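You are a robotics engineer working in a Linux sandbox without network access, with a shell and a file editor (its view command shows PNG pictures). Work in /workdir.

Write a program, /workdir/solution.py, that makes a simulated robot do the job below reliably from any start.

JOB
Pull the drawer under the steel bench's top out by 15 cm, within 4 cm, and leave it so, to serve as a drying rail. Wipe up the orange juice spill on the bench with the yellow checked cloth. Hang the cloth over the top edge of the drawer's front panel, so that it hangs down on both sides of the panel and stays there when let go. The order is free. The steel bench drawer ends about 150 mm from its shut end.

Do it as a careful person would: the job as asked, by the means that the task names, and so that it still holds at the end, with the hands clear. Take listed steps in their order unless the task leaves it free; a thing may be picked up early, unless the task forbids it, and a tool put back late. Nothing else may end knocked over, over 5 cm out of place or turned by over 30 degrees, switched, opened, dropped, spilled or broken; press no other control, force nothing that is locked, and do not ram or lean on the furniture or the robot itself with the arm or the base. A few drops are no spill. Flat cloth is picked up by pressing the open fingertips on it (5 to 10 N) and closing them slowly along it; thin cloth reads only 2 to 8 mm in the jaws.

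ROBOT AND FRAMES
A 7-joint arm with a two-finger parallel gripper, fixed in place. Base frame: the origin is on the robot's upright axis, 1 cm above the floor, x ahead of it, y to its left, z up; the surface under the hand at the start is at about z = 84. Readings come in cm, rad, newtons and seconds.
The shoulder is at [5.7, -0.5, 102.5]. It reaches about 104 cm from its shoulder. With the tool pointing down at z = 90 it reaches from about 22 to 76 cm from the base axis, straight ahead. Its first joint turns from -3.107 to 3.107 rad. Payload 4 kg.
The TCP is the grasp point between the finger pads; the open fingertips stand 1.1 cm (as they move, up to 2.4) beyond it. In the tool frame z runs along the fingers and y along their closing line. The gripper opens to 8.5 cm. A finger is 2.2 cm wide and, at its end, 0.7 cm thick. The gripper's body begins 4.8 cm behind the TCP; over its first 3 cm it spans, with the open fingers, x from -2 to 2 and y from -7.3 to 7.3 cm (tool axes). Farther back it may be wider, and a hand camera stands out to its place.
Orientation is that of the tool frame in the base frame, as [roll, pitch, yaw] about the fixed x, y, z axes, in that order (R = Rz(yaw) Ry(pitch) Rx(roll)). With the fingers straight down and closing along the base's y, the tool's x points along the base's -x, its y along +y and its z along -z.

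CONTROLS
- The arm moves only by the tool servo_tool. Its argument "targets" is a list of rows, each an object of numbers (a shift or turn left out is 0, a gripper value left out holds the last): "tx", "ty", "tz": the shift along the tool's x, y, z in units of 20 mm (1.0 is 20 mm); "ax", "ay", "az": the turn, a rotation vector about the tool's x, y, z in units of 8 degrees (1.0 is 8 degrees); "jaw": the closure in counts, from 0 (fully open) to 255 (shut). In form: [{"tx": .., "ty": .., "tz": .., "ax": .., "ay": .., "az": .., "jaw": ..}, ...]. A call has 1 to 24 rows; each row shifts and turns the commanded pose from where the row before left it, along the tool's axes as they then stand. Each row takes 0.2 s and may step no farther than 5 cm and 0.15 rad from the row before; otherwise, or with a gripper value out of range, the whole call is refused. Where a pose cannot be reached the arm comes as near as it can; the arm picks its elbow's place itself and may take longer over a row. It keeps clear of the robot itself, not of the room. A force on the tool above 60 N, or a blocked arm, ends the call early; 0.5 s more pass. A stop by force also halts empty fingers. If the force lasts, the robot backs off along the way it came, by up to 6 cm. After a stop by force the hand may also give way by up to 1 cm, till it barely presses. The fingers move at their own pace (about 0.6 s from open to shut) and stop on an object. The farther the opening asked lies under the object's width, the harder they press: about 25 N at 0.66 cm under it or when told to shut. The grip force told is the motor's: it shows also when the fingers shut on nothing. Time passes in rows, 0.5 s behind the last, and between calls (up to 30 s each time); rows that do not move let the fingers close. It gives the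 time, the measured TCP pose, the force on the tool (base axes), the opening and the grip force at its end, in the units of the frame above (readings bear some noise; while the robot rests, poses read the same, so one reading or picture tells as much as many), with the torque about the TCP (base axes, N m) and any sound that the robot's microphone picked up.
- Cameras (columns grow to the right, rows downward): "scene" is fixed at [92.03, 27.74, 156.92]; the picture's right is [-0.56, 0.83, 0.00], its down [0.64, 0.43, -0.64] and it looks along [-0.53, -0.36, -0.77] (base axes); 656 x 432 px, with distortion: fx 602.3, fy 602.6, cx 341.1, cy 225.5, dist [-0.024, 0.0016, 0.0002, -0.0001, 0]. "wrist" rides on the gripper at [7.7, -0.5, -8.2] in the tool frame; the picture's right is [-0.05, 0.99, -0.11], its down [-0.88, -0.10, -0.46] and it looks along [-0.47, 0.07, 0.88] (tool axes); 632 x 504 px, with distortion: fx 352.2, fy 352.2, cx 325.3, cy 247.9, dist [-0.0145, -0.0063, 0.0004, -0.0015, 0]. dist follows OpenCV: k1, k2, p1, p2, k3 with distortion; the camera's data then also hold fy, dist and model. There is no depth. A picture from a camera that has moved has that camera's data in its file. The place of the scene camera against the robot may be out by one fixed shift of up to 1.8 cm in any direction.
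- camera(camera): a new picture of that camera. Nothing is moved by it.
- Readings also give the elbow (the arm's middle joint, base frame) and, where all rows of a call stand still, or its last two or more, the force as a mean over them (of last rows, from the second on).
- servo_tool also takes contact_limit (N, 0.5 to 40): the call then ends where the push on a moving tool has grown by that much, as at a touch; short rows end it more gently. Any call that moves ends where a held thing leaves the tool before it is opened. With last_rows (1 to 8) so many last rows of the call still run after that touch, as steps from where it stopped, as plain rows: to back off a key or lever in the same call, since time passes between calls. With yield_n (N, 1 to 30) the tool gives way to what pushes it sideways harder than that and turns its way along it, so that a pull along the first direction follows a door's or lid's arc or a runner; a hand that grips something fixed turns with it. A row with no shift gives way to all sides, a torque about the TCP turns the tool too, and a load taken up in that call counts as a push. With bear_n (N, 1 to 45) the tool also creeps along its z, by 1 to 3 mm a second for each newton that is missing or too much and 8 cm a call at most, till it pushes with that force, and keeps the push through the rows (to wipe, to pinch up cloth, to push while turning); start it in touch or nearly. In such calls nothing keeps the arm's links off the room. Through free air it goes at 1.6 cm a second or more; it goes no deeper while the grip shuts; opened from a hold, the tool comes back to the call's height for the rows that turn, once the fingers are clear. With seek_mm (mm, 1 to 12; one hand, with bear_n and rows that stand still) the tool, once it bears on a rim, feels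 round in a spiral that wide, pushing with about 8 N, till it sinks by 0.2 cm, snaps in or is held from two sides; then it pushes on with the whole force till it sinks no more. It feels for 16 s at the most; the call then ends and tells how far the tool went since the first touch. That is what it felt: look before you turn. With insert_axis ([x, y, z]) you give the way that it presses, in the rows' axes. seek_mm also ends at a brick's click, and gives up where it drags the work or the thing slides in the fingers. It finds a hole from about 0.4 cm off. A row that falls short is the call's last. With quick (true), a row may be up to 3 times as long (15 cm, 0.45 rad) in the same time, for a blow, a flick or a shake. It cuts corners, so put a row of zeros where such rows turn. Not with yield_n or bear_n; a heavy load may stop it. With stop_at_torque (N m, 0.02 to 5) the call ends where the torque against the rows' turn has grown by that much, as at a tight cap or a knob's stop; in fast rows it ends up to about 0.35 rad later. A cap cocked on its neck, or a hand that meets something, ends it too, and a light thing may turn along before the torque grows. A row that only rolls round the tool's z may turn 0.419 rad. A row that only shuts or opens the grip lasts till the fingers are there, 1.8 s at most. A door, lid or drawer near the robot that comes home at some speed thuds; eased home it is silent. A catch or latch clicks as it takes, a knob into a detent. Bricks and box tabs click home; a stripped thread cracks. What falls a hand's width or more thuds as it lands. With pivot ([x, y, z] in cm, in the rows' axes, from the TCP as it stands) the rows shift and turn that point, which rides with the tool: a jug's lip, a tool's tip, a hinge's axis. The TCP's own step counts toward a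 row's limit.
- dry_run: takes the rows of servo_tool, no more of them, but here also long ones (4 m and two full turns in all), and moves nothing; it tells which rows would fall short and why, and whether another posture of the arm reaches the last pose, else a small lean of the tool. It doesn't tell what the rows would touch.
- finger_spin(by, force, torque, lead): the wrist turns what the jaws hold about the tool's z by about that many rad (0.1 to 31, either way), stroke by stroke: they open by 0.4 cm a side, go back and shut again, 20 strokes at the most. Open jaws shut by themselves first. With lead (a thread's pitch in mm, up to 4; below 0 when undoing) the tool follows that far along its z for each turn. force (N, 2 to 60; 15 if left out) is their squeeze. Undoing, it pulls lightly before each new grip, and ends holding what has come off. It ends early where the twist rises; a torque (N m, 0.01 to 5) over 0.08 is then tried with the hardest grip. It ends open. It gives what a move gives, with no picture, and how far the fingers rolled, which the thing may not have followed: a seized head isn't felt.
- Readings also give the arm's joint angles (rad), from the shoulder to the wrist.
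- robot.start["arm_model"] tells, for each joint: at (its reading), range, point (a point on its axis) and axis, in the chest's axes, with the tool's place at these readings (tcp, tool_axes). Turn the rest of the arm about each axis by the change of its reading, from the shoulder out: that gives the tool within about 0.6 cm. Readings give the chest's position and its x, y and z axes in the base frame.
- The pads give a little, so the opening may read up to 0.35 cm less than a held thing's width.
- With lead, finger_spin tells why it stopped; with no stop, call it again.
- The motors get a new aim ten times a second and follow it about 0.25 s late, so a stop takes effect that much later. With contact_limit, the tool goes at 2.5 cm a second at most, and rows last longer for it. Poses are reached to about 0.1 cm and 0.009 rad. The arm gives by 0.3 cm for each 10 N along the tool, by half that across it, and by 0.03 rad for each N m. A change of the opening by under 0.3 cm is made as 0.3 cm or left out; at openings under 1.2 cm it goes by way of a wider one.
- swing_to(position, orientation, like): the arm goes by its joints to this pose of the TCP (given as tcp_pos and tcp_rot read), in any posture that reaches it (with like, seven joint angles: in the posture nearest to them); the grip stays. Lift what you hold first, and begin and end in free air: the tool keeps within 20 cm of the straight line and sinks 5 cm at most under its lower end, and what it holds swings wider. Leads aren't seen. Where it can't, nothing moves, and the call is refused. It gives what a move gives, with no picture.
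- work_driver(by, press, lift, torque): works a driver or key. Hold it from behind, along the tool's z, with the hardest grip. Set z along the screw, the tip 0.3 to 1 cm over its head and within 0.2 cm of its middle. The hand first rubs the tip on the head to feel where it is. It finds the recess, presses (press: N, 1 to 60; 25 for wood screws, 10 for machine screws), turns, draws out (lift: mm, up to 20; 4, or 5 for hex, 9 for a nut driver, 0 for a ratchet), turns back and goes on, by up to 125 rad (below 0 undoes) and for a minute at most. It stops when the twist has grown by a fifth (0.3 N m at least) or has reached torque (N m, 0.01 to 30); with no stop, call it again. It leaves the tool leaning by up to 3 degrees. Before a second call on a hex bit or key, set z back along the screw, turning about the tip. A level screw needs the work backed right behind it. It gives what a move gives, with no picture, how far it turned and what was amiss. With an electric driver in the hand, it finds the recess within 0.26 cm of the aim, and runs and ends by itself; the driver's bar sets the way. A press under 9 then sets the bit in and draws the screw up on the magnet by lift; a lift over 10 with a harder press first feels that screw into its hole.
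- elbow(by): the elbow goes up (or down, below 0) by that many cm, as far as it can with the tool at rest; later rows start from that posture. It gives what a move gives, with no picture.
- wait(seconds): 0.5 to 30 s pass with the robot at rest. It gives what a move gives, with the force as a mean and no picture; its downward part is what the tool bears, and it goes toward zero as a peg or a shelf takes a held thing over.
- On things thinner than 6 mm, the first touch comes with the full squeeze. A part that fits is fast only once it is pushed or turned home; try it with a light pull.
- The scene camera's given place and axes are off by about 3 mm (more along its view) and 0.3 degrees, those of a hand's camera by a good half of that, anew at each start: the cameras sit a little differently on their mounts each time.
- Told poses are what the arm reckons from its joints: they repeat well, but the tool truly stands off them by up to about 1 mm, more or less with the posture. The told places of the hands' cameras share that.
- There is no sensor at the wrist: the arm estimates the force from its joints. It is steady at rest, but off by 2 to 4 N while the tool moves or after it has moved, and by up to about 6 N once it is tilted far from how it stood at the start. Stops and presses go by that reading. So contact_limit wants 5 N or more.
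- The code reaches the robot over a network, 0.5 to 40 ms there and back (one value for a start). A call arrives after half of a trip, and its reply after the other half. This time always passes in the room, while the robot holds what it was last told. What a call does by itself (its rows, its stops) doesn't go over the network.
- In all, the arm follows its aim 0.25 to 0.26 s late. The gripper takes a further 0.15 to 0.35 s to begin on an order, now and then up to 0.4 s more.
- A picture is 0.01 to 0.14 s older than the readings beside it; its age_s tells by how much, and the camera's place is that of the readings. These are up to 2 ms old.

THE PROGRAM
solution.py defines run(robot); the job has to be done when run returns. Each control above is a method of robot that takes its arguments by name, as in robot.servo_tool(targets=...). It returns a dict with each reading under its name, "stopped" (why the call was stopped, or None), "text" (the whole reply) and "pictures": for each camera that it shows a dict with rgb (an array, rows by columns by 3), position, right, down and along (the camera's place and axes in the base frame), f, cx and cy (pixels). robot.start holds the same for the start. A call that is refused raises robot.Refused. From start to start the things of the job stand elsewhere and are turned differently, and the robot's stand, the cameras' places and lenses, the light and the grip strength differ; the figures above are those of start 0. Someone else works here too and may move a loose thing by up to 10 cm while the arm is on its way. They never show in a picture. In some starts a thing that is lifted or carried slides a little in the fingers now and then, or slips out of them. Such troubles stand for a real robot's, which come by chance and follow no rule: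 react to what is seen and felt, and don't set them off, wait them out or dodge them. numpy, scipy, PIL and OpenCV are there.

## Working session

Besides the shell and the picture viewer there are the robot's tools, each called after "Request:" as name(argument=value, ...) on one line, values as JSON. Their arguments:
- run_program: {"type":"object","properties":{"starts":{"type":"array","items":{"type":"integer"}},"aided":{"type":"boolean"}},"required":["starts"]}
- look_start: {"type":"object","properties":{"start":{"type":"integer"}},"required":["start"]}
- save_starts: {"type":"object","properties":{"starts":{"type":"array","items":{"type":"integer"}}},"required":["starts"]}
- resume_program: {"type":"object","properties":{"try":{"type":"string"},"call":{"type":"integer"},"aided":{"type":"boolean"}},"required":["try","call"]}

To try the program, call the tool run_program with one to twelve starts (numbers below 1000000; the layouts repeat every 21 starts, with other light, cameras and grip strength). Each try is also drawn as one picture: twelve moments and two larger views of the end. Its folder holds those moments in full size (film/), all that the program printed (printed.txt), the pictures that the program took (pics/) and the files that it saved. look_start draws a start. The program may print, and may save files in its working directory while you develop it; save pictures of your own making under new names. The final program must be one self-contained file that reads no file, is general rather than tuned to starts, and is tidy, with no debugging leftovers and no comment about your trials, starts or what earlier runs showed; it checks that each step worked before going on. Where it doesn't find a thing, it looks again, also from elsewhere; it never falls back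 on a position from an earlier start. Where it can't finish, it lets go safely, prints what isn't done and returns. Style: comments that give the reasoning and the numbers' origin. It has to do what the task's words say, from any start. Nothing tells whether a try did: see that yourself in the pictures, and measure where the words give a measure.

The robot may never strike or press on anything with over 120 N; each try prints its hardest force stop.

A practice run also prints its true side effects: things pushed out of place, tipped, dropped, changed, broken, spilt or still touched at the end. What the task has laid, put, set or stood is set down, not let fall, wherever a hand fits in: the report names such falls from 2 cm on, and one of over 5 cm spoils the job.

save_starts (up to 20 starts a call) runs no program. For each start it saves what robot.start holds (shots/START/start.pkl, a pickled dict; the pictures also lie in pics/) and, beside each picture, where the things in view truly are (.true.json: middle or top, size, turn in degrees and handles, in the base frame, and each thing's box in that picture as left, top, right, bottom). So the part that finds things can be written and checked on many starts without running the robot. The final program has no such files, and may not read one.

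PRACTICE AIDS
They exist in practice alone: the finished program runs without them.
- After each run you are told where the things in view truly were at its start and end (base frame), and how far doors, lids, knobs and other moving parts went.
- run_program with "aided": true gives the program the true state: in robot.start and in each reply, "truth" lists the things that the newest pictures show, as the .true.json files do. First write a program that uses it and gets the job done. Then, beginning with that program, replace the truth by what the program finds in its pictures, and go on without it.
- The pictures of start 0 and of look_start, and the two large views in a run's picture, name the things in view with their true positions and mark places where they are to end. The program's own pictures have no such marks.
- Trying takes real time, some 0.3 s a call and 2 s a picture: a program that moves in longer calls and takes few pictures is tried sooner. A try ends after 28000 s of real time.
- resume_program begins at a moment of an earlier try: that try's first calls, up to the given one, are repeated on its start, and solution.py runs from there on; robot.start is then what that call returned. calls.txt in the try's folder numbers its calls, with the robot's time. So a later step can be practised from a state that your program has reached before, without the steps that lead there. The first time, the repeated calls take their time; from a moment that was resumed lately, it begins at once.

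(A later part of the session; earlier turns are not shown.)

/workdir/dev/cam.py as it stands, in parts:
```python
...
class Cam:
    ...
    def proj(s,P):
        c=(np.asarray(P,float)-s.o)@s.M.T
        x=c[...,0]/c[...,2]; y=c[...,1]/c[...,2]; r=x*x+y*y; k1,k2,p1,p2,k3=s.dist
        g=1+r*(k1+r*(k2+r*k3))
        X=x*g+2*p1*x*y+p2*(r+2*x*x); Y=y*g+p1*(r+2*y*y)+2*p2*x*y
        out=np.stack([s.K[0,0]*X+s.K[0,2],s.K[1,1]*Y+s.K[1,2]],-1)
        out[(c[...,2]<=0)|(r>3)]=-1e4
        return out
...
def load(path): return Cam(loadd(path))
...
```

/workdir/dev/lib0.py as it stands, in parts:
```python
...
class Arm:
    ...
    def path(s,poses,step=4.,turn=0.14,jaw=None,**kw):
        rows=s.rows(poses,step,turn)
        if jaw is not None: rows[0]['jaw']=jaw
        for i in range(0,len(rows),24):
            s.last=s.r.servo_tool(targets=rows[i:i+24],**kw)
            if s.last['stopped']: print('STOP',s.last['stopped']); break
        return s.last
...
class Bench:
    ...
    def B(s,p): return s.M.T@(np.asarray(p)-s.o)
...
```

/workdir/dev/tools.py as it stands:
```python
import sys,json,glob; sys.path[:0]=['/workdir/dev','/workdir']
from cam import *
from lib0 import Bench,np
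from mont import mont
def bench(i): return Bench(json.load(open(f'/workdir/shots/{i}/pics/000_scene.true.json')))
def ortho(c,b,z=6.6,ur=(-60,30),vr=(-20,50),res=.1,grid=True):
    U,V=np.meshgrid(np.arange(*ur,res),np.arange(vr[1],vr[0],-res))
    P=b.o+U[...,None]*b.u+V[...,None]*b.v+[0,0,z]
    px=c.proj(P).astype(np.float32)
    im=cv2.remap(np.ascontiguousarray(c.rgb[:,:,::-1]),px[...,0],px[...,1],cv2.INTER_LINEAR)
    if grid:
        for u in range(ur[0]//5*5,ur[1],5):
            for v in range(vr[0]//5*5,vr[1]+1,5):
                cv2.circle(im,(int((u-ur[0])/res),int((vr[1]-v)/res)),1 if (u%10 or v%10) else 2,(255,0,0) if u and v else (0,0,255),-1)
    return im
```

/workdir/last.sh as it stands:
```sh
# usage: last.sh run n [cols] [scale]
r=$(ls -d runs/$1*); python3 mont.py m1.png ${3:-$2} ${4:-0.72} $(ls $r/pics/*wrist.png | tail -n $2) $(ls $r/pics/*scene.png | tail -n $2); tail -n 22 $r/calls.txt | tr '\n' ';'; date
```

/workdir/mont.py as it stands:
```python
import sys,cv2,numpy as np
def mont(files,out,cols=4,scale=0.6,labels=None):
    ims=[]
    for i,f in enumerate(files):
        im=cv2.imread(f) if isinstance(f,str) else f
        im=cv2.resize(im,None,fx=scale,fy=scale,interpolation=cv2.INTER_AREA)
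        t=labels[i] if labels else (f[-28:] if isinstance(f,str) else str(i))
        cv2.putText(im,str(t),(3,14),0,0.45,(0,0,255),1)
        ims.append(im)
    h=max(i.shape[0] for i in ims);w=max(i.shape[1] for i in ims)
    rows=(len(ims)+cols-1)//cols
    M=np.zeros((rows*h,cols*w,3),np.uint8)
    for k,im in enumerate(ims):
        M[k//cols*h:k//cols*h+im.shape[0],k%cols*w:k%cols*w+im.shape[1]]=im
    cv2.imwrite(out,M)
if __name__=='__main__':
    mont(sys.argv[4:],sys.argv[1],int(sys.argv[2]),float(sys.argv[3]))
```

View /workdir/m2.png

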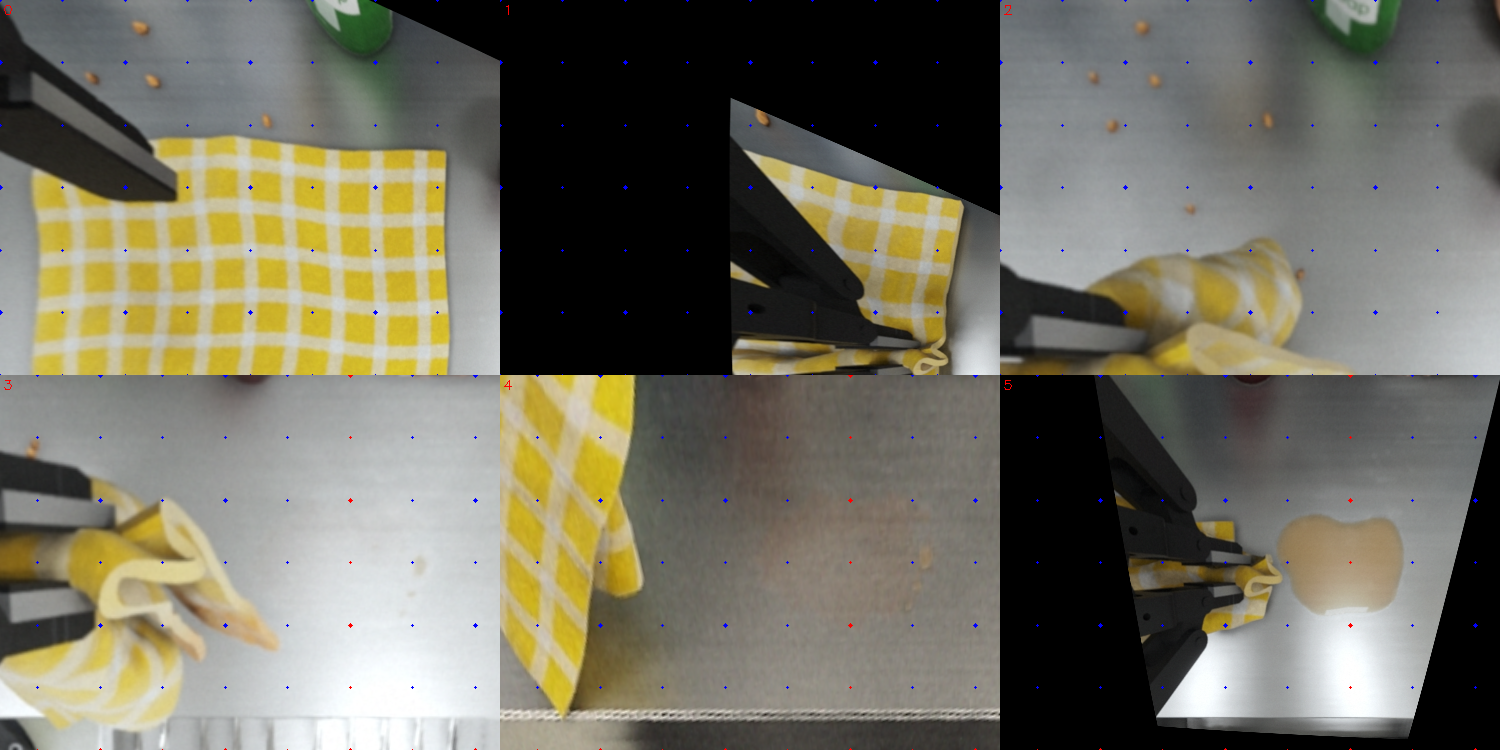

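Request:
resume_program(try="runs/008_start17", call=29, aided=true)

```text
start 17: the program ran to its end; ended at 74 s after 19 calls; force stops 0; side effects: none; picture: runs/009_start17/film.png
truly, at the start (base frame, cm): steel bench drawer middle [66.9, 44.4, 70.8], slid to 0.0 (shut 0.0, open 60.5); cleaning cloth middle [36.1, 37.8, 85.3], its own corners [[19.4, 21.1, 84.8], [51.8, 21.4, 84.8], [52.1, 53.7, 85.3], [19.9, 53.4, 85.3]], 100% lying open; bread crumb middle [37.8, 56.1, 85.2], turned 109.0 degrees; bread crumb middle [25.5, 55.4, 85.3], turned -132.0 degrees; pump bottle of dish soap pump middle [43.6, 65.6, 100.8], slid to -0.0 (shut 0.0, open 1.3); bread crumb middle [28.8, 59.1, 85.3], turned 158.0 degrees; bread crumb middle [24.0, 59.2, 85.3], turned 110.0 degrees; lid middle [33.2, 70.6, 106.0], turned 28.0 degrees; used paper cup middle [58.6, 52.4, 87.9], turned -23.0 degrees; pump bottle of dish soap middle [44.3, 64.9, 91.8], turned -48.0 degrees; water bottle middle [33.2, 70.6, 95.6], turned 28.0 degrees
truly, at the end (base frame, cm): steel bench drawer middle [67.2, 29.0, 70.8], slid to 15.46 (shut 0.0, open 60.5); cleaning cloth middle [62.5, 8.0, 76.5], its own corners [[65.2, 12.2, 67.4], [69.3, 4.9, 74.0], [70.1, 4.3, 71.4], [62.0, 17.3, 70.4]], 17% lying open; teaspoon middle [56.7, 23.0, 67.6], turned 91.0 degrees; teaspoon middle [49.3, 22.8, 67.6], turned 91.0 degrees; teaspoon middle [60.4, 23.0, 67.6], turned 91.0 degrees; teaspoon middle [52.7, 24.7, 67.6], turned 84.0 degrees; teaspoon middle [64.1, 23.1, 67.6], turned 91.0 degrees; fork middle [69.2, 25.2, 68.0], turned 91.0 degrees; fork middle [73.0, 25.2, 68.0], turned 91.0 degrees
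truly, parts that move: steel bench drawer slides from 0 (shut) to 605 (open) mm: 0 at the start, 0 to 154.6 on the way, 154.6 at the end; pump bottle of dish soap pump slides from 0 (shut) to 13 (open) mm: -0 at the start, -0 to -0 on the way, -0 at the end; cleaning pail handle turns from 93 (shut) to -93 (open) degrees: 93 at the start, 93 to 93 on the way, 93 at the end
  cloth [-5.38 -4.71  5.1 ] [[-6.3, -7.9, -11.3], [0.7, -6.4, 7.5], [3.3, -3.8, 8.5], [-6.2, -1.8, -11.3]] top 21.5 {'lies_open': 0.12}
  cloth [ -5.61 -11.8   -0.2 ] [[-5.1, -5.0, -11.2], [0.9, -14.3, 2.0], [2.2, -16.4, 1.1], [-6.1, -3.4, -11.3]] top 8.9 {'lies_open': 0.2}
  cloth [ -4.63 -13.42  -1.6 ] [[-2.4, -9.2, -11.0], [2.1, -17.0, -3.6], [2.7, -17.6, -6.4], [-6.3, -5.4, -8.2]] top 4.3 {'lies_open': 0.18}
  cloth [ -4.63 -13.42  -1.6 ] [[-2.4, -9.2, -11.0], [2.0, -17.0, -3.7], [2.6, -17.7, -6.4], [-6.3, -5.3, -8.2]] top 4.3 {'lies_open': 0.18}
  cloth [ -5.03 -13.41  -1.9 ] [[-2.3, -9.2, -11.0], [1.5, -16.1, -4.4], [2.3, -16.5, -7.0], [-5.4, -4.0, -8.0]] top 4.3 {'lies_open': 0.18}
  cloth [ -5.03 -13.31  -1.9 ] [[-2.3, -9.2, -11.0], [1.7, -16.5, -4.4], [2.5, -17.1, -7.0], [-5.4, -4.0, -8.0]] top 4.3 {'lies_open': 0.17}
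```

```bash
cd /workdir; bash last.sh 009 6 4 0.75
```

```text
27 56.2 s servo_tool;28 56.2 s camera;29 56.2 s camera;30 58.7 s servo_tool;31 61.0 s servo_tool;32 61.1 s camera;33 61.1 s camera;34 64.8 s servo_tool;35 64.8 s camera;36 64.8 s camera;37 67.9 s servo_tool;38 67.9 s camera;39 67.9 s camera;40 69.1 s servo_tool;41 69.1 s camera;42 69.1 s camera;43 71.1 s servo_tool;44 71.1 s camera;45 71.1 s camera;46 73.9 s servo_tool;47 73.9 s camera;48 73.9 s camera;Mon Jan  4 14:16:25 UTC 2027
```

View /workdir/m1.png

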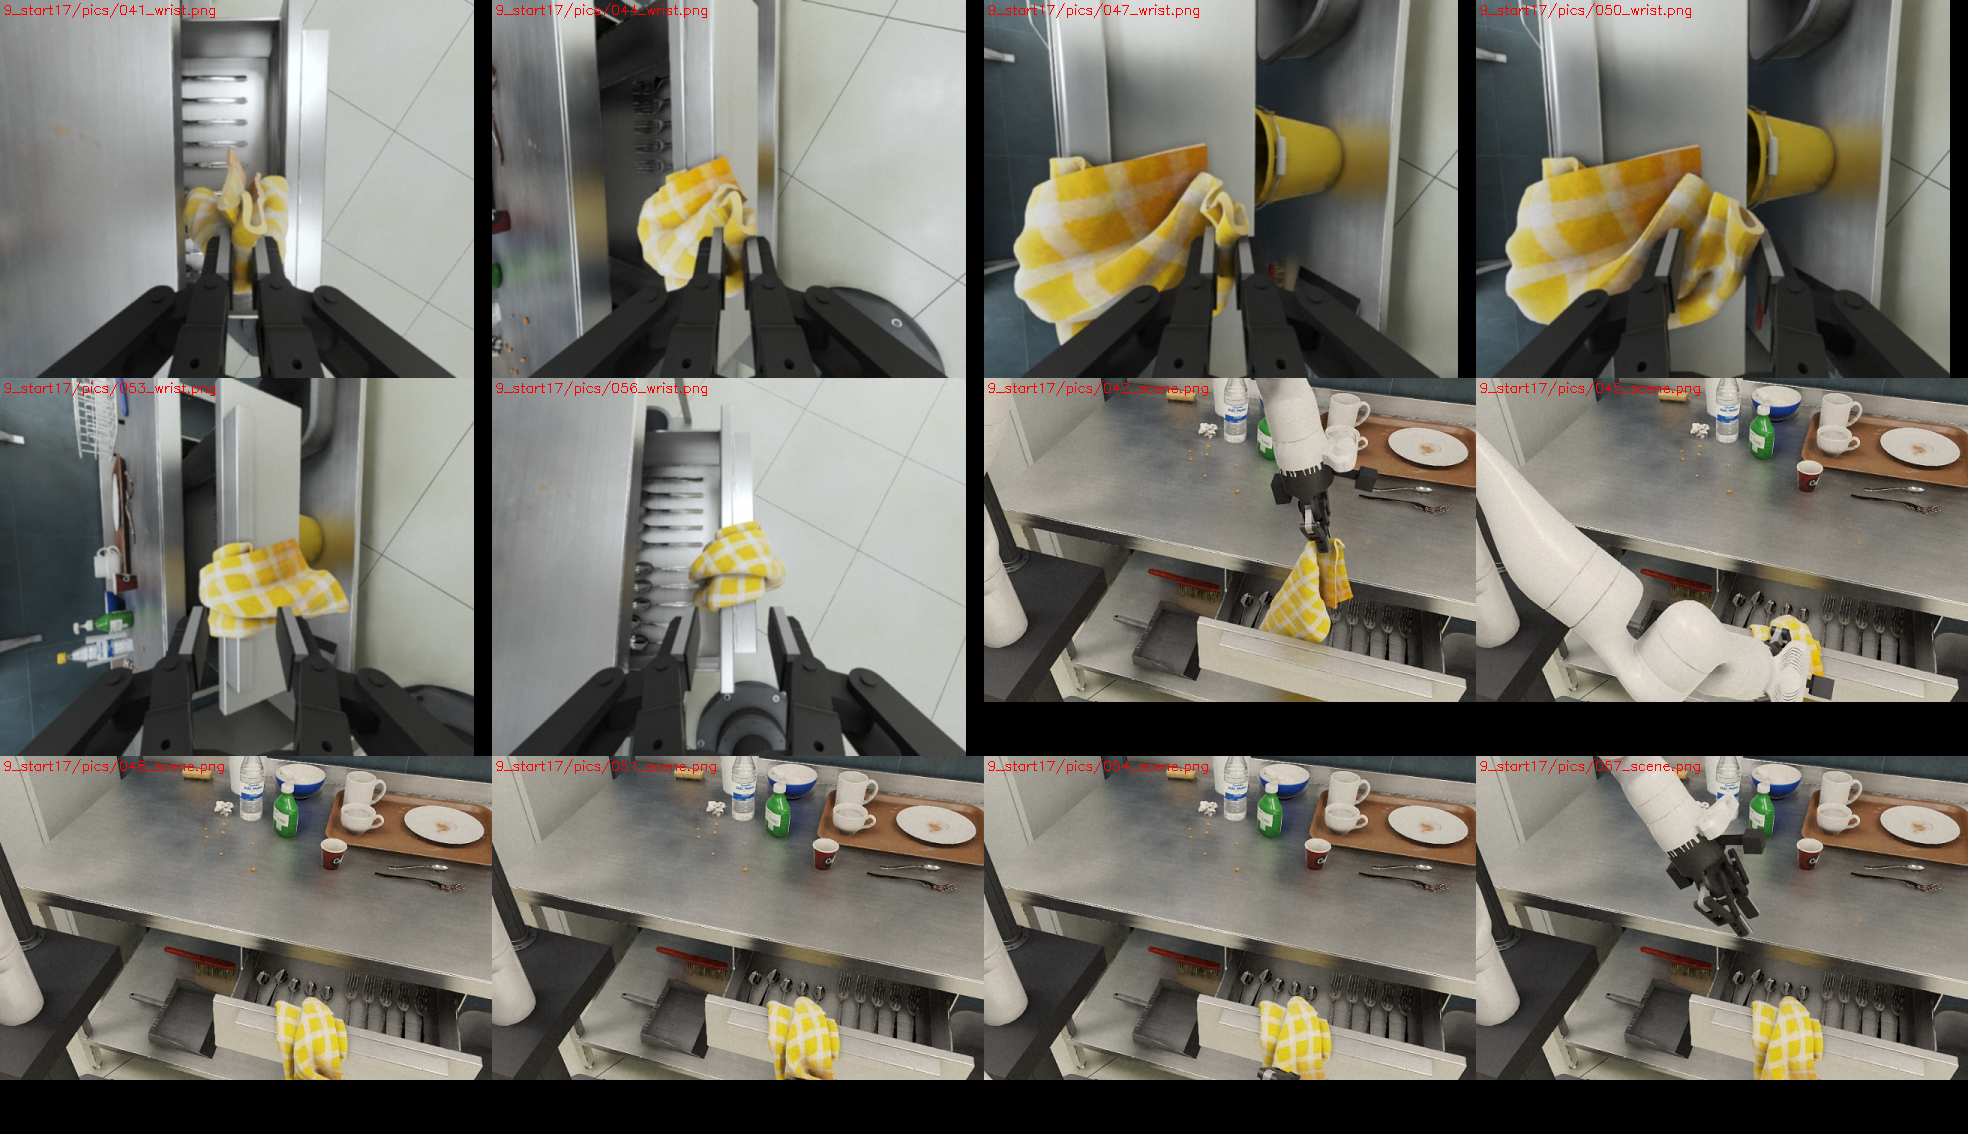

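```bash
cd /workdir; cat > dev/t1.py <<'E'
import sys; sys.path.insert(0,'dev')
from tools import *
from scipy import ndimage as ndi
def balance(rgb):
    im=rgb.astype(np.float32)
    for lim in (.25,.12):
        hi,lo=im.max(2),im.min(2)
        g=(hi-lo<lim*hi)&(lo>50)&(rgb.max(2)<245)
        m=np.median(im[g]/im[g].mean(1,keepdims=True),0); im=im/m
    return im
ims=[]
for i in range(20):
    b=bench(i)
    for n in ('scene','wrist'):
        c=load(f'shots/{i}/pics/000_{n}'); im=balance(c.rgb)
        hsv=cv2.cvtColor(im/255,cv2.COLOR_RGB2HSV)
        def samp(ur,vr):
            U,V=np.meshgrid(np.arange(*ur,.3),np.arange(*vr,.3)); P=b.o+U[...,None]*b.u+V[...,None]*b.v+[0,0,6.8]
            px=c.proj(P).reshape(-1,2).astype(int); ok=(px>=0).all(1)&(px[:,0]<im.shape[1])&(px[:,1]<im.shape[0]); s=hsv[px[ok,1],px[ok,0]]; return s[s[:,2]>.3]
        s=samp((-44,-18),(4,30)); j=samp((-4,2),(13,17))
        if len(s)>100:
            y=s[s[:,1]>np.percentile(s[:,1],60)]
            print(i,n,'cloth hue',np.percentile(y[:,0],[3,50,97]).round(),'sat',np.percentile(s[:,1],[5,25,50,75,95]),'| juice',(np.median(j,0) if len(j)>20 else ''))
E
python3 dev/t1.py
```

```text
0 scene cloth hue [48. 50. 52.] sat [0.06 0.25 0.52 0.83 0.88] | juice [30.29  0.31  0.7 ]
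0 wrist cloth hue [48. 50. 52.] sat [0.04 0.22 0.42 0.79 0.84] | juice [29.94  0.31  0.67]
1 scene cloth hue [52. 53. 55.] sat [0.05 0.23 0.46 0.78 0.83] | juice [38.42  0.2   0.74]
1 wrist cloth hue [52. 53. 54.] sat [0.05 0.24 0.43 0.79 0.89] | juice [33.21  0.48  0.58]
2 scene cloth hue [50. 52. 53.] sat [0.03 0.17 0.4  0.67 0.74] | juice [32.43  0.02  0.82]
2 wrist cloth hue [50. 51. 52.] sat [0.02 0.16 0.31 0.62 0.74] | juice [31.79  0.58  0.66]
3 scene cloth hue [48. 50. 51.] sat [0.06 0.19 0.34 0.58 0.68] | juice [24.59  0.4   0.63]
3 wrist cloth hue [49. 51. 52.] sat [0.03 0.18 0.37 0.65 0.75] | juice [27.51  0.56  0.67]
4 scene cloth hue [46. 48. 49.] sat [0.08 0.23 0.39 0.65 0.74] | juice [36.01  0.29  0.63]
4 wrist cloth hue [51. 52. 54.] sat [0.04 0.23 0.4  0.73 0.86] | juice [40.98  0.51  0.56]
5 scene cloth hue [48. 49. 51.] sat [0.11 0.23 0.36 0.56 0.67] | juice [29.91  0.52  0.6 ]
5 wrist cloth hue [46. 48. 49.] sat [0.08 0.23 0.36 0.61 0.76] | juice [24.19  0.29  0.61]
6 scene cloth hue [52. 53. 54.] sat [0.04 0.19 0.45 0.76 0.84] | juice [29.56  0.06  0.8 ]
6 wrist cloth hue [55. 56. 57.] sat [0.02 0.14 0.29 0.53 0.66] | juice [36.59  0.52  0.57]
7 scene cloth hue [50. 51. 53.] sat [0.05 0.18 0.36 0.61 0.7 ] | juice [27.14  0.55  0.64]
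7 wrist cloth hue [52. 54. 55.] sat [0.03 0.16 0.32 0.63 0.74] | juice 
8 scene cloth hue [50. 51. 52.] sat [0.04 0.2  0.44 0.79 0.84] | juice [37.1   0.28  0.76]
8 wrist cloth hue [50. 51. 53.] sat [0.03 0.16 0.32 0.56 0.7 ] | juice [37.02  0.51  0.62]
9 scene cloth hue [48. 50. 52.] sat [0.07 0.23 0.4  0.69 0.8 ] | juice [32.56  0.38  0.62]
9 wrist cloth hue [47. 49. 50.] sat [0.03 0.23 0.44 0.83 0.89] | juice [30.56  0.38  0.68]
10 scene cloth hue [50. 53. 55.] sat [0.07 0.19 0.33 0.55 0.66] | juice [30.08  0.54  0.64]
10 wrist cloth hue [50. 52. 54.] sat [0.04 0.21 0.38 0.74 0.85] | juice [28.77  0.4   0.67]
11 scene cloth hue [51. 52. 53.] sat [0.05 0.18 0.36 0.59 0.68] | juice [33.34  0.36  0.7 ]
11 wrist cloth hue [50. 51. 52.] sat [0.04 0.19 0.37 0.69 0.81] | juice [33.68  0.56  0.6 ]
12 scene cloth hue [53. 56. 58.] sat [0.04 0.19 0.35 0.6  0.73] | juice [35.47  0.18  0.64]
12 wrist cloth hue [53. 56. 57.] sat [0.02 0.23 0.45 0.89 0.93] | juice [29.94  0.43  0.6 ]
13 scene cloth hue [53. 55. 56.] sat [0.07 0.19 0.34 0.58 0.68] | juice [31.98  0.52  0.64]
13 wrist cloth hue [49. 52. 53.] sat [0.04 0.17 0.33 0.63 0.75] | juice [25.92  0.36  0.61]
14 scene cloth hue [47. 49. 51.] sat [0.1  0.22 0.34 0.54 0.64] | juice [24.72  0.4   0.66]
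14 wrist cloth hue [49. 51. 52.] sat [0.04 0.2  0.37 0.68 0.77] | juice 
15 scene cloth hue [53. 54. 56.] sat [0.09 0.24 0.42 0.68 0.75] | juice [29.17  0.57  0.6 ]
15 wrist cloth hue [53. 54. 56.] sat [0.07 0.25 0.44 0.8  0.88] | juice 
16 scene cloth hue [53. 53. 54.] sat [0.04 0.17 0.37 0.66 0.74] | juice [39.73  0.03  0.9 ]
16 wrist cloth hue [50. 52. 53.] sat [0.04 0.13 0.22 0.36 0.47] | juice [29.57  0.6   0.6 ]
17 scene cloth hue [50. 53. 55.] sat [0.05 0.17 0.32 0.57 0.66] | juice [36.55  0.5   0.66]
17 wrist cloth hue [48. 49. 51.] sat [0.03 0.19 0.39 0.76 0.8 ] | juice [33.47  0.31  0.66]
18 scene cloth hue [48. 50. 51.] sat [0.04 0.19 0.36 0.63 0.73] | juice [38.74  0.18  0.77]
18 wrist cloth hue [50. 52. 53.] sat [0.01 0.17 0.32 0.63 0.76] | juice [37.32  0.44  0.66]
19 scene cloth hue [51. 53. 54.] sat [0.06 0.2  0.35 0.59 0.7 ] | juice [34.83  0.51  0.62]
```

```bash
mkdir -p /workdir/src; cd /workdir; cat > src/10_base.py <<'E'
import cv2
import numpy as np
from scipy import ndimage
from scipy.spatial.transform import Rotation

UP = np.array([0.0, 0.0, 1.0])


class Failed(Exception):
    """A step could not be done."""


def unit(vector):
    vector = np.asarray(vector, float)
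    return vector / np.linalg.norm(vector)


def level(vector):
    return unit(np.asarray(vector) * [1, 1, 0])


def tool_axes(along, camera_side):
    """The tool's rotation with the fingers along one direction and the camera toward another."""
    z = unit(along)
    x = unit(camera_side - z * (camera_side @ z))
    return np.column_stack([x, np.cross(z, x), z])


def disc(radius):
    return cv2.getStructuringElement(cv2.MORPH_ELLIPSE, (2 * radius + 1,) * 2)


class Frame:
    """An upright frame: u to the right, v ahead, z up."""

    def __init__(self, origin, ahead):
        self.origin = np.asarray(origin, float)
        self.v = level(ahead)
        self.u = np.cross(self.v, UP)
        self.axes = np.array([self.u, self.v, UP])

    def direction(self, u, v, z):
        return np.stack(np.broadcast_arrays(u, v, z), -1) @ self.axes

    def point(self, u, v, z):
        return self.origin + self.direction(u, v, z)

    def local(self, point):
        return (np.asarray(point) - self.origin) @ self.axes.T

    def shifted(self, u, v, z):
        return Frame(self.point(u, v, z), self.v)


class View:
    """A white-balanced picture with its camera model."""

    def __init__(self, picture):
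        self.position = np.array(picture["position"], float)
        self.axes = np.array([picture["right"], picture["down"], picture["along"]], float)
        self.focal = np.array([picture["f"], picture.get("fy", picture["f"])])
        self.centre = np.array([picture["cx"], picture["cy"]])
        self.dist = np.array(picture.get("dist", np.zeros(5)), float)
        raw = np.asarray(picture["rgb"], np.float32) / 255
        rgb = raw
        # Steel and floor fill most of any picture, so the pale, unclipped pixels tell the cast.
        for paleness in (0.25, 0.12):
            some = rgb[::4, ::4]
            high, low = some.max(2), some.min(2)
            grey = some[(high - low < paleness * high) & (low > 0.2) & (raw[::4, ::4].max(2) < 0.96)]
            if len(grey) > 100:
                rgb = rgb / np.median(grey / grey.mean(1, keepdims=True), 0)
        self.rgb = rgb.astype(np.float32)
        self.grey = raw.mean(2)
        self.hue, self.saturation, self.value = cv2.split(
            cv2.cvtColor(cv2.GaussianBlur(self.rgb, (0, 0), 0.7), cv2.COLOR_RGB2HSV))
        self.free = np.ones(self.grey.shape, np.uint8)

    def project(self, points):
        """Pixels of base-frame points; far outside the picture for those behind or beside the lens."""
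        seen = (np.asarray(points, float) - self.position) @ self.axes.T
        depth = np.maximum(seen[..., 2], 1e-3)
        x, y = seen[..., 0] / depth, seen[..., 1] / depth
        r2 = x * x + y * y
        k1, k2, p1, p2, k3 = self.dist
        # The lens polynomial holds only out to the picture's corners.
        inside = r2 < 3
        r2 = r2 * inside
        gain = 1 + r2 * (k1 + r2 * (k2 + r2 * k3))
        x, y = (x * gain + inside * (2 * p1 * x * y + p2 * (r2 + 2 * x * x)),
                y * gain + inside * (2 * p2 * x * y + p1 * (r2 + 2 * y * y)))
        return np.clip(np.stack([x, y], -1) * self.focal + self.centre, -9000, 9000).astype(np.float32)

    def sample(self, points, *layers):
        """Each layer's values at a 2-D grid of points; 0 outside the picture."""
        pixels = self.project(points)
        return [cv2.remap(np.asarray(layer, np.float32), pixels, None, cv2.INTER_LINEAR) for layer in layers]

    def hide_gripper(self, position, rotation, width):
        """Marks the fingers and the gripper's body (the data sheet's sizes and 0.4 cm) as not free."""
        half = width / 2
        parts = [[(x, y, z) for x, z in ((-4, -4.4), (2.4, -4.4), (3.5, -7.5)) for y in (-7.5, 7.5)]]
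        for side in (-1, 1):
            pad = [(x, side * y, 2.8 - 0.15 * width) for x in (-1.5, 1.5) for y in (half - 0.4, half + 1.4)]
            links = [(x, side * y, -4.4) for x in (-2.4, 2.4) for y in (half - 1.0, half + 4.0)]
            parts.append(pad + links)
        for part in parts:
            pixels = self.project(position + np.array(part) @ rotation.T).astype(np.int32)
            cv2.fillConvexPoly(self.free, cv2.convexHull(pixels), 0)

    def yellow(self, saturation=0.3):
        """The cloth's checks: their hue is 46 to 58 degrees, that of the juice under 42."""
        return (self.hue > 43) & (self.hue < 68) & (self.saturation > saturation) & (self.value > 0.25)


class Kinematics:
    """The arm's model, used to keep to one posture (elbow up) and to know the reach."""

    def __init__(self, reading):
        model = reading["arm_model"]
        chest = np.array(reading["chest position"])
        self.zero = np.array(model["at"])
        self.points = np.array(model["point"]) + chest
        self.axes = np.array([unit(axis) for axis in model["axis"]])
        self.tcp = np.array(model["tcp"]) + chest
        self.tool = Rotation.from_matrix(np.array(model["tool_axes"]).T).as_matrix()
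        self.shoulder = np.r_[self.points[0, :2], self.points[1, 2]]
        self.hand_length = np.linalg.norm(self.tcp - self.points[5])
        self.arm_length = np.linalg.norm(np.diff(self.points[1::2], axis=0), axis=1).sum()

    def forward(self, joints):
        turn, shift, points, axes = np.eye(3), np.zeros(3), [], []
        steps = Rotation.from_rotvec(self.axes * (joints - self.zero)[:, None]).as_matrix()
        for point, axis, step in zip(self.points, self.axes, steps):
            points.append(turn @ point + shift)
            axes.append(turn @ axis)
            shift = shift + turn @ (point - step @ point)
            turn = turn @ step
        return turn @ self.tcp + shift, turn @ self.tool, np.array(points), np.array(axes)

    def posture(self, position, rotation):
        """Joint angles for a pose with the third joint at 0, which keeps the elbow over the arm's line."""
        out = position - rotation[:, 2] * self.hand_length - self.shoulder
        joints = np.array([np.arctan2(out[1], out[0]), 0.6, 0.0, 1.4, 0.0, 1.0, 0.0])
        for _ in range(60):
            at, turned, points, axes = self.forward(joints)
            # 30 cm count as much as a radian.
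            error = np.r_[(position - at) / 30, Rotation.from_matrix(rotation @ turned.T).as_rotvec()]
            jacobian = np.vstack([np.cross(axes, at - points).T / 30, axes.T])
            jacobian[:, 2] = 0
            step = jacobian.T @ np.linalg.solve(jacobian @ jacobian.T + 1e-3 * np.eye(6), error)
            if np.abs(step).max() < 1e-3:
                break
            joints += step * min(1.0, 0.4 / np.abs(step).max())
            joints[3] = max(joints[3], 0.1)
        return np.clip((joints + np.pi) % (2 * np.pi) - np.pi, -3.0, 3.0)

    def leaning(self, position, camera_side, least=0.0, reach=0.955):
        """A downward tool, leant away from the shoulder till the wrist is within that share of the arm's length."""
        outward = level(position - self.shoulder)
        for lean in np.arange(least, 1.2, 0.02):
            along = outward * np.sin(lean) - UP * np.cos(lean)
            if np.linalg.norm(position - along * self.hand_length - self.shoulder) < reach * self.arm_length:
                break
        return tool_axes(along, camera_side)


class Arm:
    """Moves in base-frame poses and keeps the latest reading."""

    def __init__(self, robot):
        self.robot = robot
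        self.reading = robot.start
        self.model = Kinematics(robot.start)
        camera = View(robot.start["pictures"]["wrist"])
        self.camera_offset = (camera.position - self.position) @ self.rotation
        self.camera_axes = Rotation.from_matrix(camera.axes @ self.rotation).as_matrix()

    @property
    def position(self):
        return np.array(self.reading["tcp_pos"], float)

    @property
    def rotation(self):
        return Rotation.from_euler("xyz", self.reading["tcp_rot"]).as_matrix()

    @property
    def force(self):
        return np.array(self.reading.get("mean force", self.reading["ft_force"]), float)

    @property
    def width(self):
        return self.reading["width"]

    def rows(self, poses, step, turn=0.12):
        """Straight lines through the poses, cut into rows of at most step cm and turn rad."""
        at, turned, rows = self.position, self.rotation, []
        for position, rotation in poses:
            shift = position - at
            spin = np.zeros(3) if rotation is None else Rotation.from_matrix(turned.T @ rotation).as_rotvec()
            count = int(np.ceil(max(np.linalg.norm(shift) / step, np.linalg.norm(spin) / turn, 1)))
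            for _ in range(count):
                # A row's units are 2 cm and 8 degrees.
                values = np.r_[shift @ turned / 2, np.degrees(spin) / 8] / count
                rows.append(dict(zip(("tx", "ty", "tz", "ax", "ay", "az"), values.tolist())))
                turned = turned @ Rotation.from_rotvec(spin / count).as_matrix()
            at = position
        return rows

    def servo(self, rows, **options):
        """Runs the rows, 24 to a call; False if something stopped them."""
        for first in range(0, len(rows), 24):
            self.reading = self.robot.servo_tool(targets=rows[first:first + 24], **options)
            if self.reading["stopped"]:
                return False
        return True

    def follow(self, poses, step=3.0, **options):
        return self.servo(self.rows(poses, step), **options)

    def move(self, position, rotation=None, step=3.0, **options):
        return self.follow([(position, rotation)], step, **options)

    def set_jaws(self, opening):
        self.servo([{"jaw": round(255 * (1 - opening / 8.5))}])

    def swing(self, position, rotation):
        """Goes by the joints, so that the wrist can unwind from the ends of its range."""
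        self.reading = self.robot.swing_to(
            position=position.tolist(), orientation=Rotation.from_matrix(rotation).as_euler("xyz").tolist(),
            like=self.model.posture(position, rotation).tolist())
        if np.linalg.norm(self.position - position) > 2:
            raise Failed("the arm did not get where it was sent")

    def look(self):
        view = View(self.robot.camera(camera="wrist")["pictures"]["wrist"])
        view.hide_gripper(self.position, self.rotation, self.width)
        return view

    def look_from(self, eye, target, upward):
        """A picture from eye toward target, with upward at its top."""
        along = unit(target - eye)
        down = -unit(upward - along * (upward @ along))
        rotation = np.column_stack([np.cross(down, along), down, along]) @ self.camera_axes
        self.swing(eye - rotation @ self.camera_offset, rotation)
        return self.look()
E
cat > src/20_survey.py <<'E'


def spot_cloth(view, height):
    """The middle of the densest field of yellow checks and their number; signs and pails have none."""
    cell = 0.4
    x = np.arange(-110, 110, cell)
    grid = Frame([0, 0, height], [0, 1, 0]).point(x[None], x[:, None], 0)
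    tint, = view.sample(grid, view.saturation * view.yellow(0.1))
    # The checks repeat every 3.5 cm.
    peaks = cv2.GaussianBlur(tint, (0, 0), 0.5 / cell) - cv2.GaussianBlur(tint, (0, 0), 1.5 / cell)
    _, _, stats, middles = cv2.connectedComponentsWithStats((peaks > 0.04).astype(np.uint8), connectivity=4)
    area = stats[:, cv2.CC_STAT_AREA] * cell ** 2
    checks = middles[(area > 1.5) & (area < 9) & (stats[:, 2:4].max(1) * cell < 4.5)] * cell + x[0]
    if len(checks) == 0:
        return None, 0
    near = np.linalg.norm(checks[:, None] - checks, axis=2)
    checks = checks[(near < 5.5).sum(1) >= 4]
    if len(checks) == 0:
        return None, 0
    near = np.linalg.norm(checks[:, None] - checks, axis=2) < 24
    field = checks[near[near.sum(1).argmax()]]
    return np.r_[field.mean(0), height], len(field)
E
cat src/*.py > dev/cur.py; python3 - <<'E'
import sys,time; sys.path.insert(0,'dev')
from tools import *
from cur import *
for i in range(20):
    st=pickle.load(open(f'shots/{i}/start.pkl','rb')); b=bench(i); t=time.time()
    o=[spot_cloth(View(st['pictures'][n]),85) for n in ('scene','wrist')]
    print(i,[(None if c is None else b.B(c)[:2].round(1).tolist(),n) for c,n in o],round(time.time()-t,2))
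E
```

```text
0 [([-31.8, 15.2], 85), ([-30.7, 16.5], 91)] 0.13
1 [([-31.5, 13.0], 81), ([-31.6, 17.5], 85)] 0.1
2 [([-30.2, 17.0], 96), ([-28.9, 14.2], 52)] 0.1
3 [([-32.3, 18.8], 94), ([-29.1, 16.1], 74)] 0.1
4 [([-31.6, 18.6], 93), ([-30.9, 16.3], 84)] 0.1
5 [([-31.1, 17.3], 89), ([-32.5, 14.6], 65)] 0.1
6 [([-31.7, 17.0], 91), ([-26.8, 15.8], 50)] 0.1
7 [([-31.0, 19.3], 95), ([-31.2, 18.8], 84)] 0.1
8 [([-28.0, 15.0], 81), ([-21.1, 14.3], 33)] 0.1
9 [([-33.4, 18.1], 92), ([-30.3, 16.5], 89)] 0.1
10 [([-31.1, 18.3], 90), ([-30.9, 15.4], 86)] 0.1
11 [([-31.2, 16.8], 93), ([-32.2, 15.3], 77)] 0.11
12 [([-32.4, 17.9], 84), ([-29.8, 17.0], 80)] 0.11
13 [([-30.0, 16.6], 91), ([-30.8, 16.5], 88)] 0.11
14 [([-30.7, 17.6], 95), ([-30.5, 17.1], 87)] 0.11
15 [([-31.5, 17.5], 91), ([-29.9, 16.1], 88)] 0.1
16 [([-31.5, 15.8], 94), ([-29.8, 13.7], 59)] 0.11
17 [([-30.3, 18.0], 92), ([-30.6, 17.4], 97)] 0.1
18 [([-32.4, 18.2], 93), ([-28.5, 17.8], 83)] 0.1
19 [([-32.9, 19.6], 94), (None, 0)] 0.1
```

```bash
cd /workdir; cat > dev/e8.py <<'E'

def run(robot):
    import pickle
    arm=Arm(robot); log=[]
    dr=robot.start['truth'][0]; h=np.array(dr['handles'][0]); b=Frame(h,np.array(dr['centre'])-h)
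    cam=robot.camera
    def rec(v): log.append(dict(arm.reading)); print(b.local(arm.position).round(1),arm.reading['joint angles'],arm.reading['time_s'])
    C,_=max((spot_cloth(View(p),85) for p in robot.start['pictures'].values()),key=lambda f:f[1])
    g=Frame(C,C-arm.model.shoulder)
    rec(arm.look_from(g.point(-6,-14,42),g.point(0,-10,0),g.v))
    rec(arm.look_from(g.point(22,-10,42),g.point(12,-6,0),g.v))
    rec(arm.look_from(b.point(-6,-6,40),b.point(-4,6,6),b.u))
    rec(arm.look_from(b.point(-8,-28,24),b.point(-3,0,0),b.u))
    rec(arm.look_from(b.point(-6,-34,4),b.point(-2,0,-1),b.u))
    pickle.dump(log,open('log.pkl','wb'))
E
cat src/*.py dev/e8.py > solution.py
```

```text
(no output)
```

Request:
run_program(starts=[0,2,5,8,9,10,12,16], aided=true)

```text
start 0: the program ran to its end; ended at 25 s after 10 calls; force stops 0; side effects: none; picture: runs/010_start0/film.png
truly, at the start (base frame, cm): steel bench drawer middle [81.3, 1.1, 69.9], slid to 0.0 (shut 0.0, open 60.5); cleaning cloth middle [53.3, 15.6, 84.3], its own corners [[29.8, 13.3, 83.8], [55.0, -7.1, 83.8], [75.8, 17.6, 84.3], [50.7, 37.9, 84.6]], 100% lying open; bread crumb middle [58.5, 35.4, 84.4], turned 150.0 degrees; bread crumb middle [57.3, 41.1, 84.4], turned 90.0 degrees; bread crumb middle [64.4, 37.6, 84.3], turned 77.0 degrees; used paper cup middle [84.0, 7.6, 87.0], turned -67.0 degrees; pump bottle of dish soap middle [80.1, 31.1, 90.9], turned -42.0 degrees
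truly, at the end (base frame, cm): steel bench drawer middle [81.3, 1.1, 69.9], slid to 0.0 (shut 0.0, open 60.5); cleaning cloth middle [53.3, 15.6, 84.3], its own corners [[29.8, 13.3, 83.8], [55.0, -7.1, 83.8], [75.8, 17.6, 84.3], [50.7, 37.9, 84.6]], 100% lying open
truly, parts that move: steel bench drawer slides from 0 (shut) to 605 (open) mm: 0 at the start, 0 to 0 on the way, 0 at the end
[-43.3   5.6  38.5] [0.545, -0.339, -0.021, 1.915, 0.168, 1.021, -0.178] 8.7
[-21.2  -4.4  38.7] [-0.59, 0.096, 0.056, 1.597, -0.672, 1.401, 1.068] 13.1
[-8.4 -2.3 29.5] [-0.375, 0.171, 0.009, 1.836, -0.473, 0.525, 0.04] 16.8
[ -9.5 -19.5  16.7] [-1.147, 0.595, 0.01, 2.182, -1.593, 1.07, 1.651] 22.3
[ -7.8 -22.9   2.3] [-1.297, 1.354, 0.003, 1.796, -1.539, 1.562, 1.714] 24.9

start 2: the program ran to its end; ended at 26 s after 10 calls; force stops 0; side effects: none; picture: runs/010_start2/film.png
truly, at the start (base frame, cm): steel bench drawer middle [84.9, 2.0, 69.9], slid to 0.0 (shut 0.0, open 60.5); cleaning cloth middle [57.2, 17.0, 84.4], its own corners [[33.7, 15.1, 83.9], [58.5, -5.6, 83.9], [79.7, 18.7, 84.4], [55.0, 39.3, 85.0]], 100% lying open
truly, at the end (base frame, cm): steel bench drawer middle [84.9, 2.0, 69.9], slid to 0.0 (shut 0.0, open 60.5); cleaning cloth middle [57.2, 17.0, 84.4], its own corners [[33.7, 15.1, 83.9], [58.5, -5.6, 83.9], [79.7, 18.7, 84.4], [55.0, 39.3, 85.0]], 100% lying open
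truly, parts that move: steel bench drawer slides from 0 (shut) to 605 (open) mm: 0 at the start, 0 to 0 on the way, 0 at the end
[-43.    6.5  38.6] [0.695, -0.199, 0.023, 1.833, 0.351, 1.011, -0.476] 7.4
[-20.6  -3.2  39. ] [-0.429, 0.115, 0.054, 1.545, -0.611, 1.264, 0.806] 11.8
[-8.2 -1.8 30. ] [-0.222, 0.241, 0.016, 1.693, -0.099, 0.565, -0.524] 16.4
[ -9.3 -19.3  17.3] [-0.96, 0.511, 0.044, 2.204, -1.731, 0.929, 1.484] 23.0
[ -7.5 -23.1   3. ] [-1.21, 1.269, -0.003, 1.89, -1.662, 1.471, 1.628] 25.7

start 5: the program ran to its end; ended at 25 s after 10 calls; force stops 0; side effects: none; picture: runs/010_start5/film.png
truly, at the start (base frame, cm): steel bench drawer middle [73.7, 49.5, 70.3], slid to 0.0 (shut 0.0, open 60.5); cleaning cloth middle [42.2, 47.1, 84.8], its own corners [[23.5, 32.8, 84.3], [55.5, 28.7, 84.3], [60.2, 60.7, 84.8], [28.3, 64.6, 85.8]], 100% lying open
truly, at the end (base frame, cm): steel bench drawer middle [73.7, 49.5, 70.3], slid to 0.0 (shut 0.0, open 60.5); cleaning cloth middle [42.2, 47.1, 84.8], its own corners [[23.5, 32.8, 84.3], [55.5, 28.7, 84.3], [60.2, 60.7, 84.8], [28.3, 64.6, 85.8]], 100% lying open
truly, parts that move: steel bench drawer slides from 0 (shut) to 605 (open) mm: 0 at the start, 0 to 0 on the way, 0 at the end
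[-43.7   6.   37.6] [1.185, -0.098, 0.017, 1.772, 0.237, 0.916, -0.264] 6.8
[-21.1  -2.6  38. ] [0.182, 0.218, -0.023, 1.456, -0.63, 1.234, 0.822] 10.7
[-8.5 -1.5 29.4] [0.442, 0.319, 0.026, 1.609, -0.059, 0.539, -0.564] 15.5
[ -9.7 -18.7  17. ] [-0.271, 0.539, -0.01, 2.213, -1.934, 0.89, 1.62] 22.6
[ -7.8 -22.4   3. ] [-0.49, 1.293, -0.01, 1.925, -1.822, 1.525, 1.749] 25.3

start 8: the program ran to its end; ended at 23 s after 10 calls; force stops 0; side effects: none; picture: runs/010_start8/film.png
truly, at the start (base frame, cm): steel bench drawer middle [90.5, -4.8, 71.5], slid to 0.0 (shut 0.0, open 60.5); cleaning cloth middle [63.8, 12.0, 86.0], its own corners [[40.2, 11.6, 85.5], [63.6, -10.7, 85.5], [86.3, 12.2, 86.0], [63.0, 34.2, 87.2]], 100% lying open
truly, at the end (base frame, cm): steel bench drawer middle [90.5, -4.8, 71.5], slid to 0.0 (shut 0.0, open 60.5); cleaning cloth middle [63.8, 12.0, 86.0], its own corners [[40.2, 11.6, 85.5], [63.6, -10.7, 85.5], [86.3, 12.2, 86.0], [63.0, 34.2, 87.2]], 100% lying open
truly, parts that move: steel bench drawer slides from 0 (shut) to 605 (open) mm: 0 at the start, 0 to 0 on the way, 0 at the end
[-42.4   4.   37.1] [0.332, -0.045, -0.162, 1.663, 0.375, 1.152, -0.469] 6.3
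[-21.1  -7.8  37.2] [-0.447, 0.188, 0.068, 1.391, -0.424, 1.279, 0.606] 10.2
[-9.9 -2.5 29.8] [-0.257, 0.389, 0.031, 1.354, -0.028, 0.89, -0.599] 14.4
[-11.1 -19.7  16.8] [-0.949, 0.487, -0.01, 1.986, -1.433, 0.766, 1.049] 20.0
[ -9.3 -23.1   2.4] [-1.182, 1.178, -0.005, 1.782, -1.618, 1.353, 1.412] 22.6

start 9: the program ran to its end; ended at 28 s after 10 calls; force stops 0; side effects: none; picture: runs/010_start9/film.png
truly, at the start (base frame, cm): steel bench drawer middle [59.5, -49.9, 71.4], slid to 0.0 (shut 0.0, open 60.5); cleaning cloth middle [53.4, -19.0, 85.9], its own corners [[36.9, -2.1, 85.3], [36.7, -34.4, 85.4], [69.0, -35.2, 85.8], [69.1, -3.0, 86.0]], 100% lying open; bread crumb middle [71.6, -6.4, 85.9], turned 119.0 degrees
truly, at the end (base frame, cm): steel bench drawer middle [59.5, -49.9, 71.4], slid to 0.0 (shut 0.0, open 60.5); cleaning cloth middle [53.4, -19.0, 85.9], its own corners [[36.9, -2.1, 85.3], [36.7, -34.4, 85.4], [69.0, -35.2, 85.8], [69.1, -3.0, 86.0]], 100% lying open
truly, parts that move: steel bench drawer slides from 0 (shut) to 605 (open) mm: 0 at the start, 0 to 0 on the way, 0 at the end
[-43.4   3.8  36.3] [0.091, -0.255, 0.007, 1.868, 0.351, 1.105, -0.546] 7.3
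[-19.6  -0.1  36.7] [-1.134, 0.07, 0.03, 1.588, -0.557, 1.318, 0.791] 12.0
[-9.2 -1.7 29.2] [-0.869, 0.072, 0.068, 1.84, 0.052, 0.646, -0.833] 17.4
[-10.3 -18.7  16.7] [-1.843, 0.335, 0.089, 2.47, -1.682, 0.946, 1.508] 25.0
[ -8.5 -22.3   2.8] [-2.178, 1.253, 0.016, 2.182, -1.548, 1.454, 1.859] 28.1

start 10: the program ran to its end; ended at 23 s after 10 calls; force stops 0; side effects: none; picture: runs/010_start10/film.png
truly, at the start (base frame, cm): steel bench drawer middle [58.6, -61.2, 70.3], slid to 0.0 (shut 0.0, open 60.5); cleaning cloth middle [51.6, -30.5, 84.7], its own corners [[34.7, -14.0, 84.2], [35.4, -46.3, 84.2], [67.7, -46.2, 84.7], [66.9, -14.0, 85.2]], 100% lying open; bread crumb middle [71.3, -24.6, 84.6], turned 22.0 degrees; bread crumb middle [75.3, -16.7, 84.8], turned 62.0 degrees; bread crumb middle [75.8, -24.2, 84.7], turned 21.0 degrees; bread crumb middle [74.5, -30.2, 84.8], turned 73.0 degrees; pump bottle of dish soap pump middle [81.2, -36.1, 100.3], slid to -0.0 (shut 0.0, open 1.3); lid middle [85.6, -25.7, 105.4], turned -109.0 degrees
truly, at the end (base frame, cm): steel bench drawer middle [58.6, -61.2, 70.3], slid to 0.0 (shut 0.0, open 60.5); cleaning cloth middle [51.6, -30.5, 84.7], its own corners [[34.7, -14.0, 84.2], [35.4, -46.3, 84.2], [67.7, -46.2, 84.7], [66.9, -14.0, 85.2]], 100% lying open
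truly, parts that move: steel bench drawer slides from 0 (shut) to 605 (open) mm: 0 at the start, 0 to 0 on the way, 0 at the end; pump bottle of dish soap pump slides from 0 (shut) to 13 (open) mm: -0 at the start, -0 to -0 on the way, -0 at the end
[-44.4   6.2  38.2] [-0.201, -0.138, 0.023, 1.742, 0.335, 1.148, -0.403] 7.0
[-22.5  -4.   38.3] [-1.255, 0.157, 0.066, 1.443, -0.485, 1.337, 0.744] 11.0
[-9.9 -2.6 29.5] [-1.105, 0.305, 0.065, 1.543, -0.18, 0.778, -0.368] 15.1
[-11.1 -19.7  16.4] [-1.848, 0.532, 0.017, 2.044, -1.461, 0.892, 1.255] 20.6
[ -9.3 -22.9   2. ] [-2.056, 1.253, 0.005, 1.744, -1.536, 1.428, 1.489] 23.3

start 12: the program ran to its end; ended at 30 s after 10 calls; force stops 0; side effects: none; picture: runs/010_start12/film.png
truly, at the start (base frame, cm): steel bench drawer middle [70.3, 6.0, 70.0], slid to 0.0 (shut 0.0, open 60.5); cleaning cloth middle [42.8, 21.4, 84.5], its own corners [[19.3, 19.8, 84.0], [43.8, -1.3, 84.0], [65.3, 22.7, 84.5], [40.9, 43.7, 84.7]], 100% lying open; bread crumb middle [52.9, 38.3, 84.5], turned 152.0 degrees; bread crumb middle [59.1, 37.4, 84.4], turned 117.0 degrees; bread crumb middle [46.6, 42.4, 84.5], turned 41.0 degrees; bread crumb middle [55.9, 42.9, 84.5], turned 16.0 degrees; used paper cup middle [75.6, 12.0, 87.1], turned -60.0 degrees; bread crumb middle [52.8, 46.9, 84.5], turned 88.0 degrees; water bottle middle [63.7, 45.9, 94.8], turned -82.0 degrees; pump bottle of dish soap middle [76.4, 34.1, 91.0], turned -78.0 degrees; crumpled tissue middle [56.0, 52.2, 85.8]
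truly, at the end (base frame, cm): steel bench drawer middle [70.3, 6.0, 70.0], slid to 0.0 (shut 0.0, open 60.5); cleaning cloth middle [42.8, 21.4, 84.5], its own corners [[19.3, 19.8, 84.0], [43.8, -1.3, 84.0], [65.3, 22.7, 84.5], [40.9, 43.7, 84.7]], 100% lying open
truly, parts that move: steel bench drawer slides from 0 (shut) to 605 (open) mm: 0 at the start, 0 to 0 on the way, 0 at the end
[-42.4   3.2  37.8] [1.122, -0.436, -0.012, 1.944, 0.339, 1.264, -0.529] 9.8
[-18.6  -0.1  38.3] [-0.358, -0.026, 0.122, 1.674, -0.564, 1.485, 1.08] 15.2
[-9.4 -1.4 29.5] [-0.262, -0.106, -0.014, 2.053, -0.199, 0.625, -0.361] 20.1
[-10.5 -18.6  17. ] [-1.393, 0.412, 0.051, 2.459, -1.326, 1.091, 1.7] 26.9
[ -8.7 -22.4   3.1] [-1.604, 1.299, -0.009, 2.068, -1.222, 1.403, 1.885] 29.9

start 16: the program ran to its end; ended at 22 s after 10 calls; force stops 0; side effects: none; picture: runs/010_start16/film.png
truly, at the start (base frame, cm): steel bench drawer middle [63.1, -57.3, 70.3], slid to 0.0 (shut 0.0, open 60.5); cleaning cloth middle [54.1, -27.1, 84.8], its own corners [[36.2, -11.8, 84.3], [39.0, -44.0, 84.3], [71.2, -41.8, 84.8], [68.3, -9.8, 85.0]], 100% lying open
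truly, at the end (base frame, cm): steel bench drawer middle [63.1, -57.3, 70.3], slid to 0.0 (shut 0.0, open 60.5); cleaning cloth middle [54.1, -27.1, 84.8], its own corners [[36.2, -11.8, 84.3], [39.0, -44.0, 84.3], [71.2, -41.8, 84.8], [68.3, -9.8, 85.0]], 100% lying open
truly, parts that move: steel bench drawer slides from 0 (shut) to 605 (open) mm: 0 at the start, 0 to 0 on the way, 0 at the end
[-45.1   5.3  37.9] [-0.162, -0.201, -0.021, 1.826, 0.344, 1.059, -0.436] 5.0
[-23.3  -5.3  38.2] [-1.206, 0.101, 0.112, 1.553, -0.583, 1.283, 0.836] 9.4
[-8.8 -1.7 29.8] [-1.037, 0.298, 0.026, 1.583, -0.14, 0.663, -0.421] 13.8
[-10.  -19.   17.1] [-1.73, 0.529, 0.045, 2.096, -1.628, 0.902, 1.381] 19.7
[ -8.2 -22.7   3. ] [-1.983, 1.25, -0.017, 1.803, -1.628, 1.431, 1.555] 22.3
```

```bash
cd /workdir; python3 mont.py m1.png 5 0.55 $(for r in runs/01[0-7]_*; do ls $r/pics/*wrist.png | tail -n 5; done | sed -n '1,5p;11,15p;21,40p')
```

```text
(no output)
```

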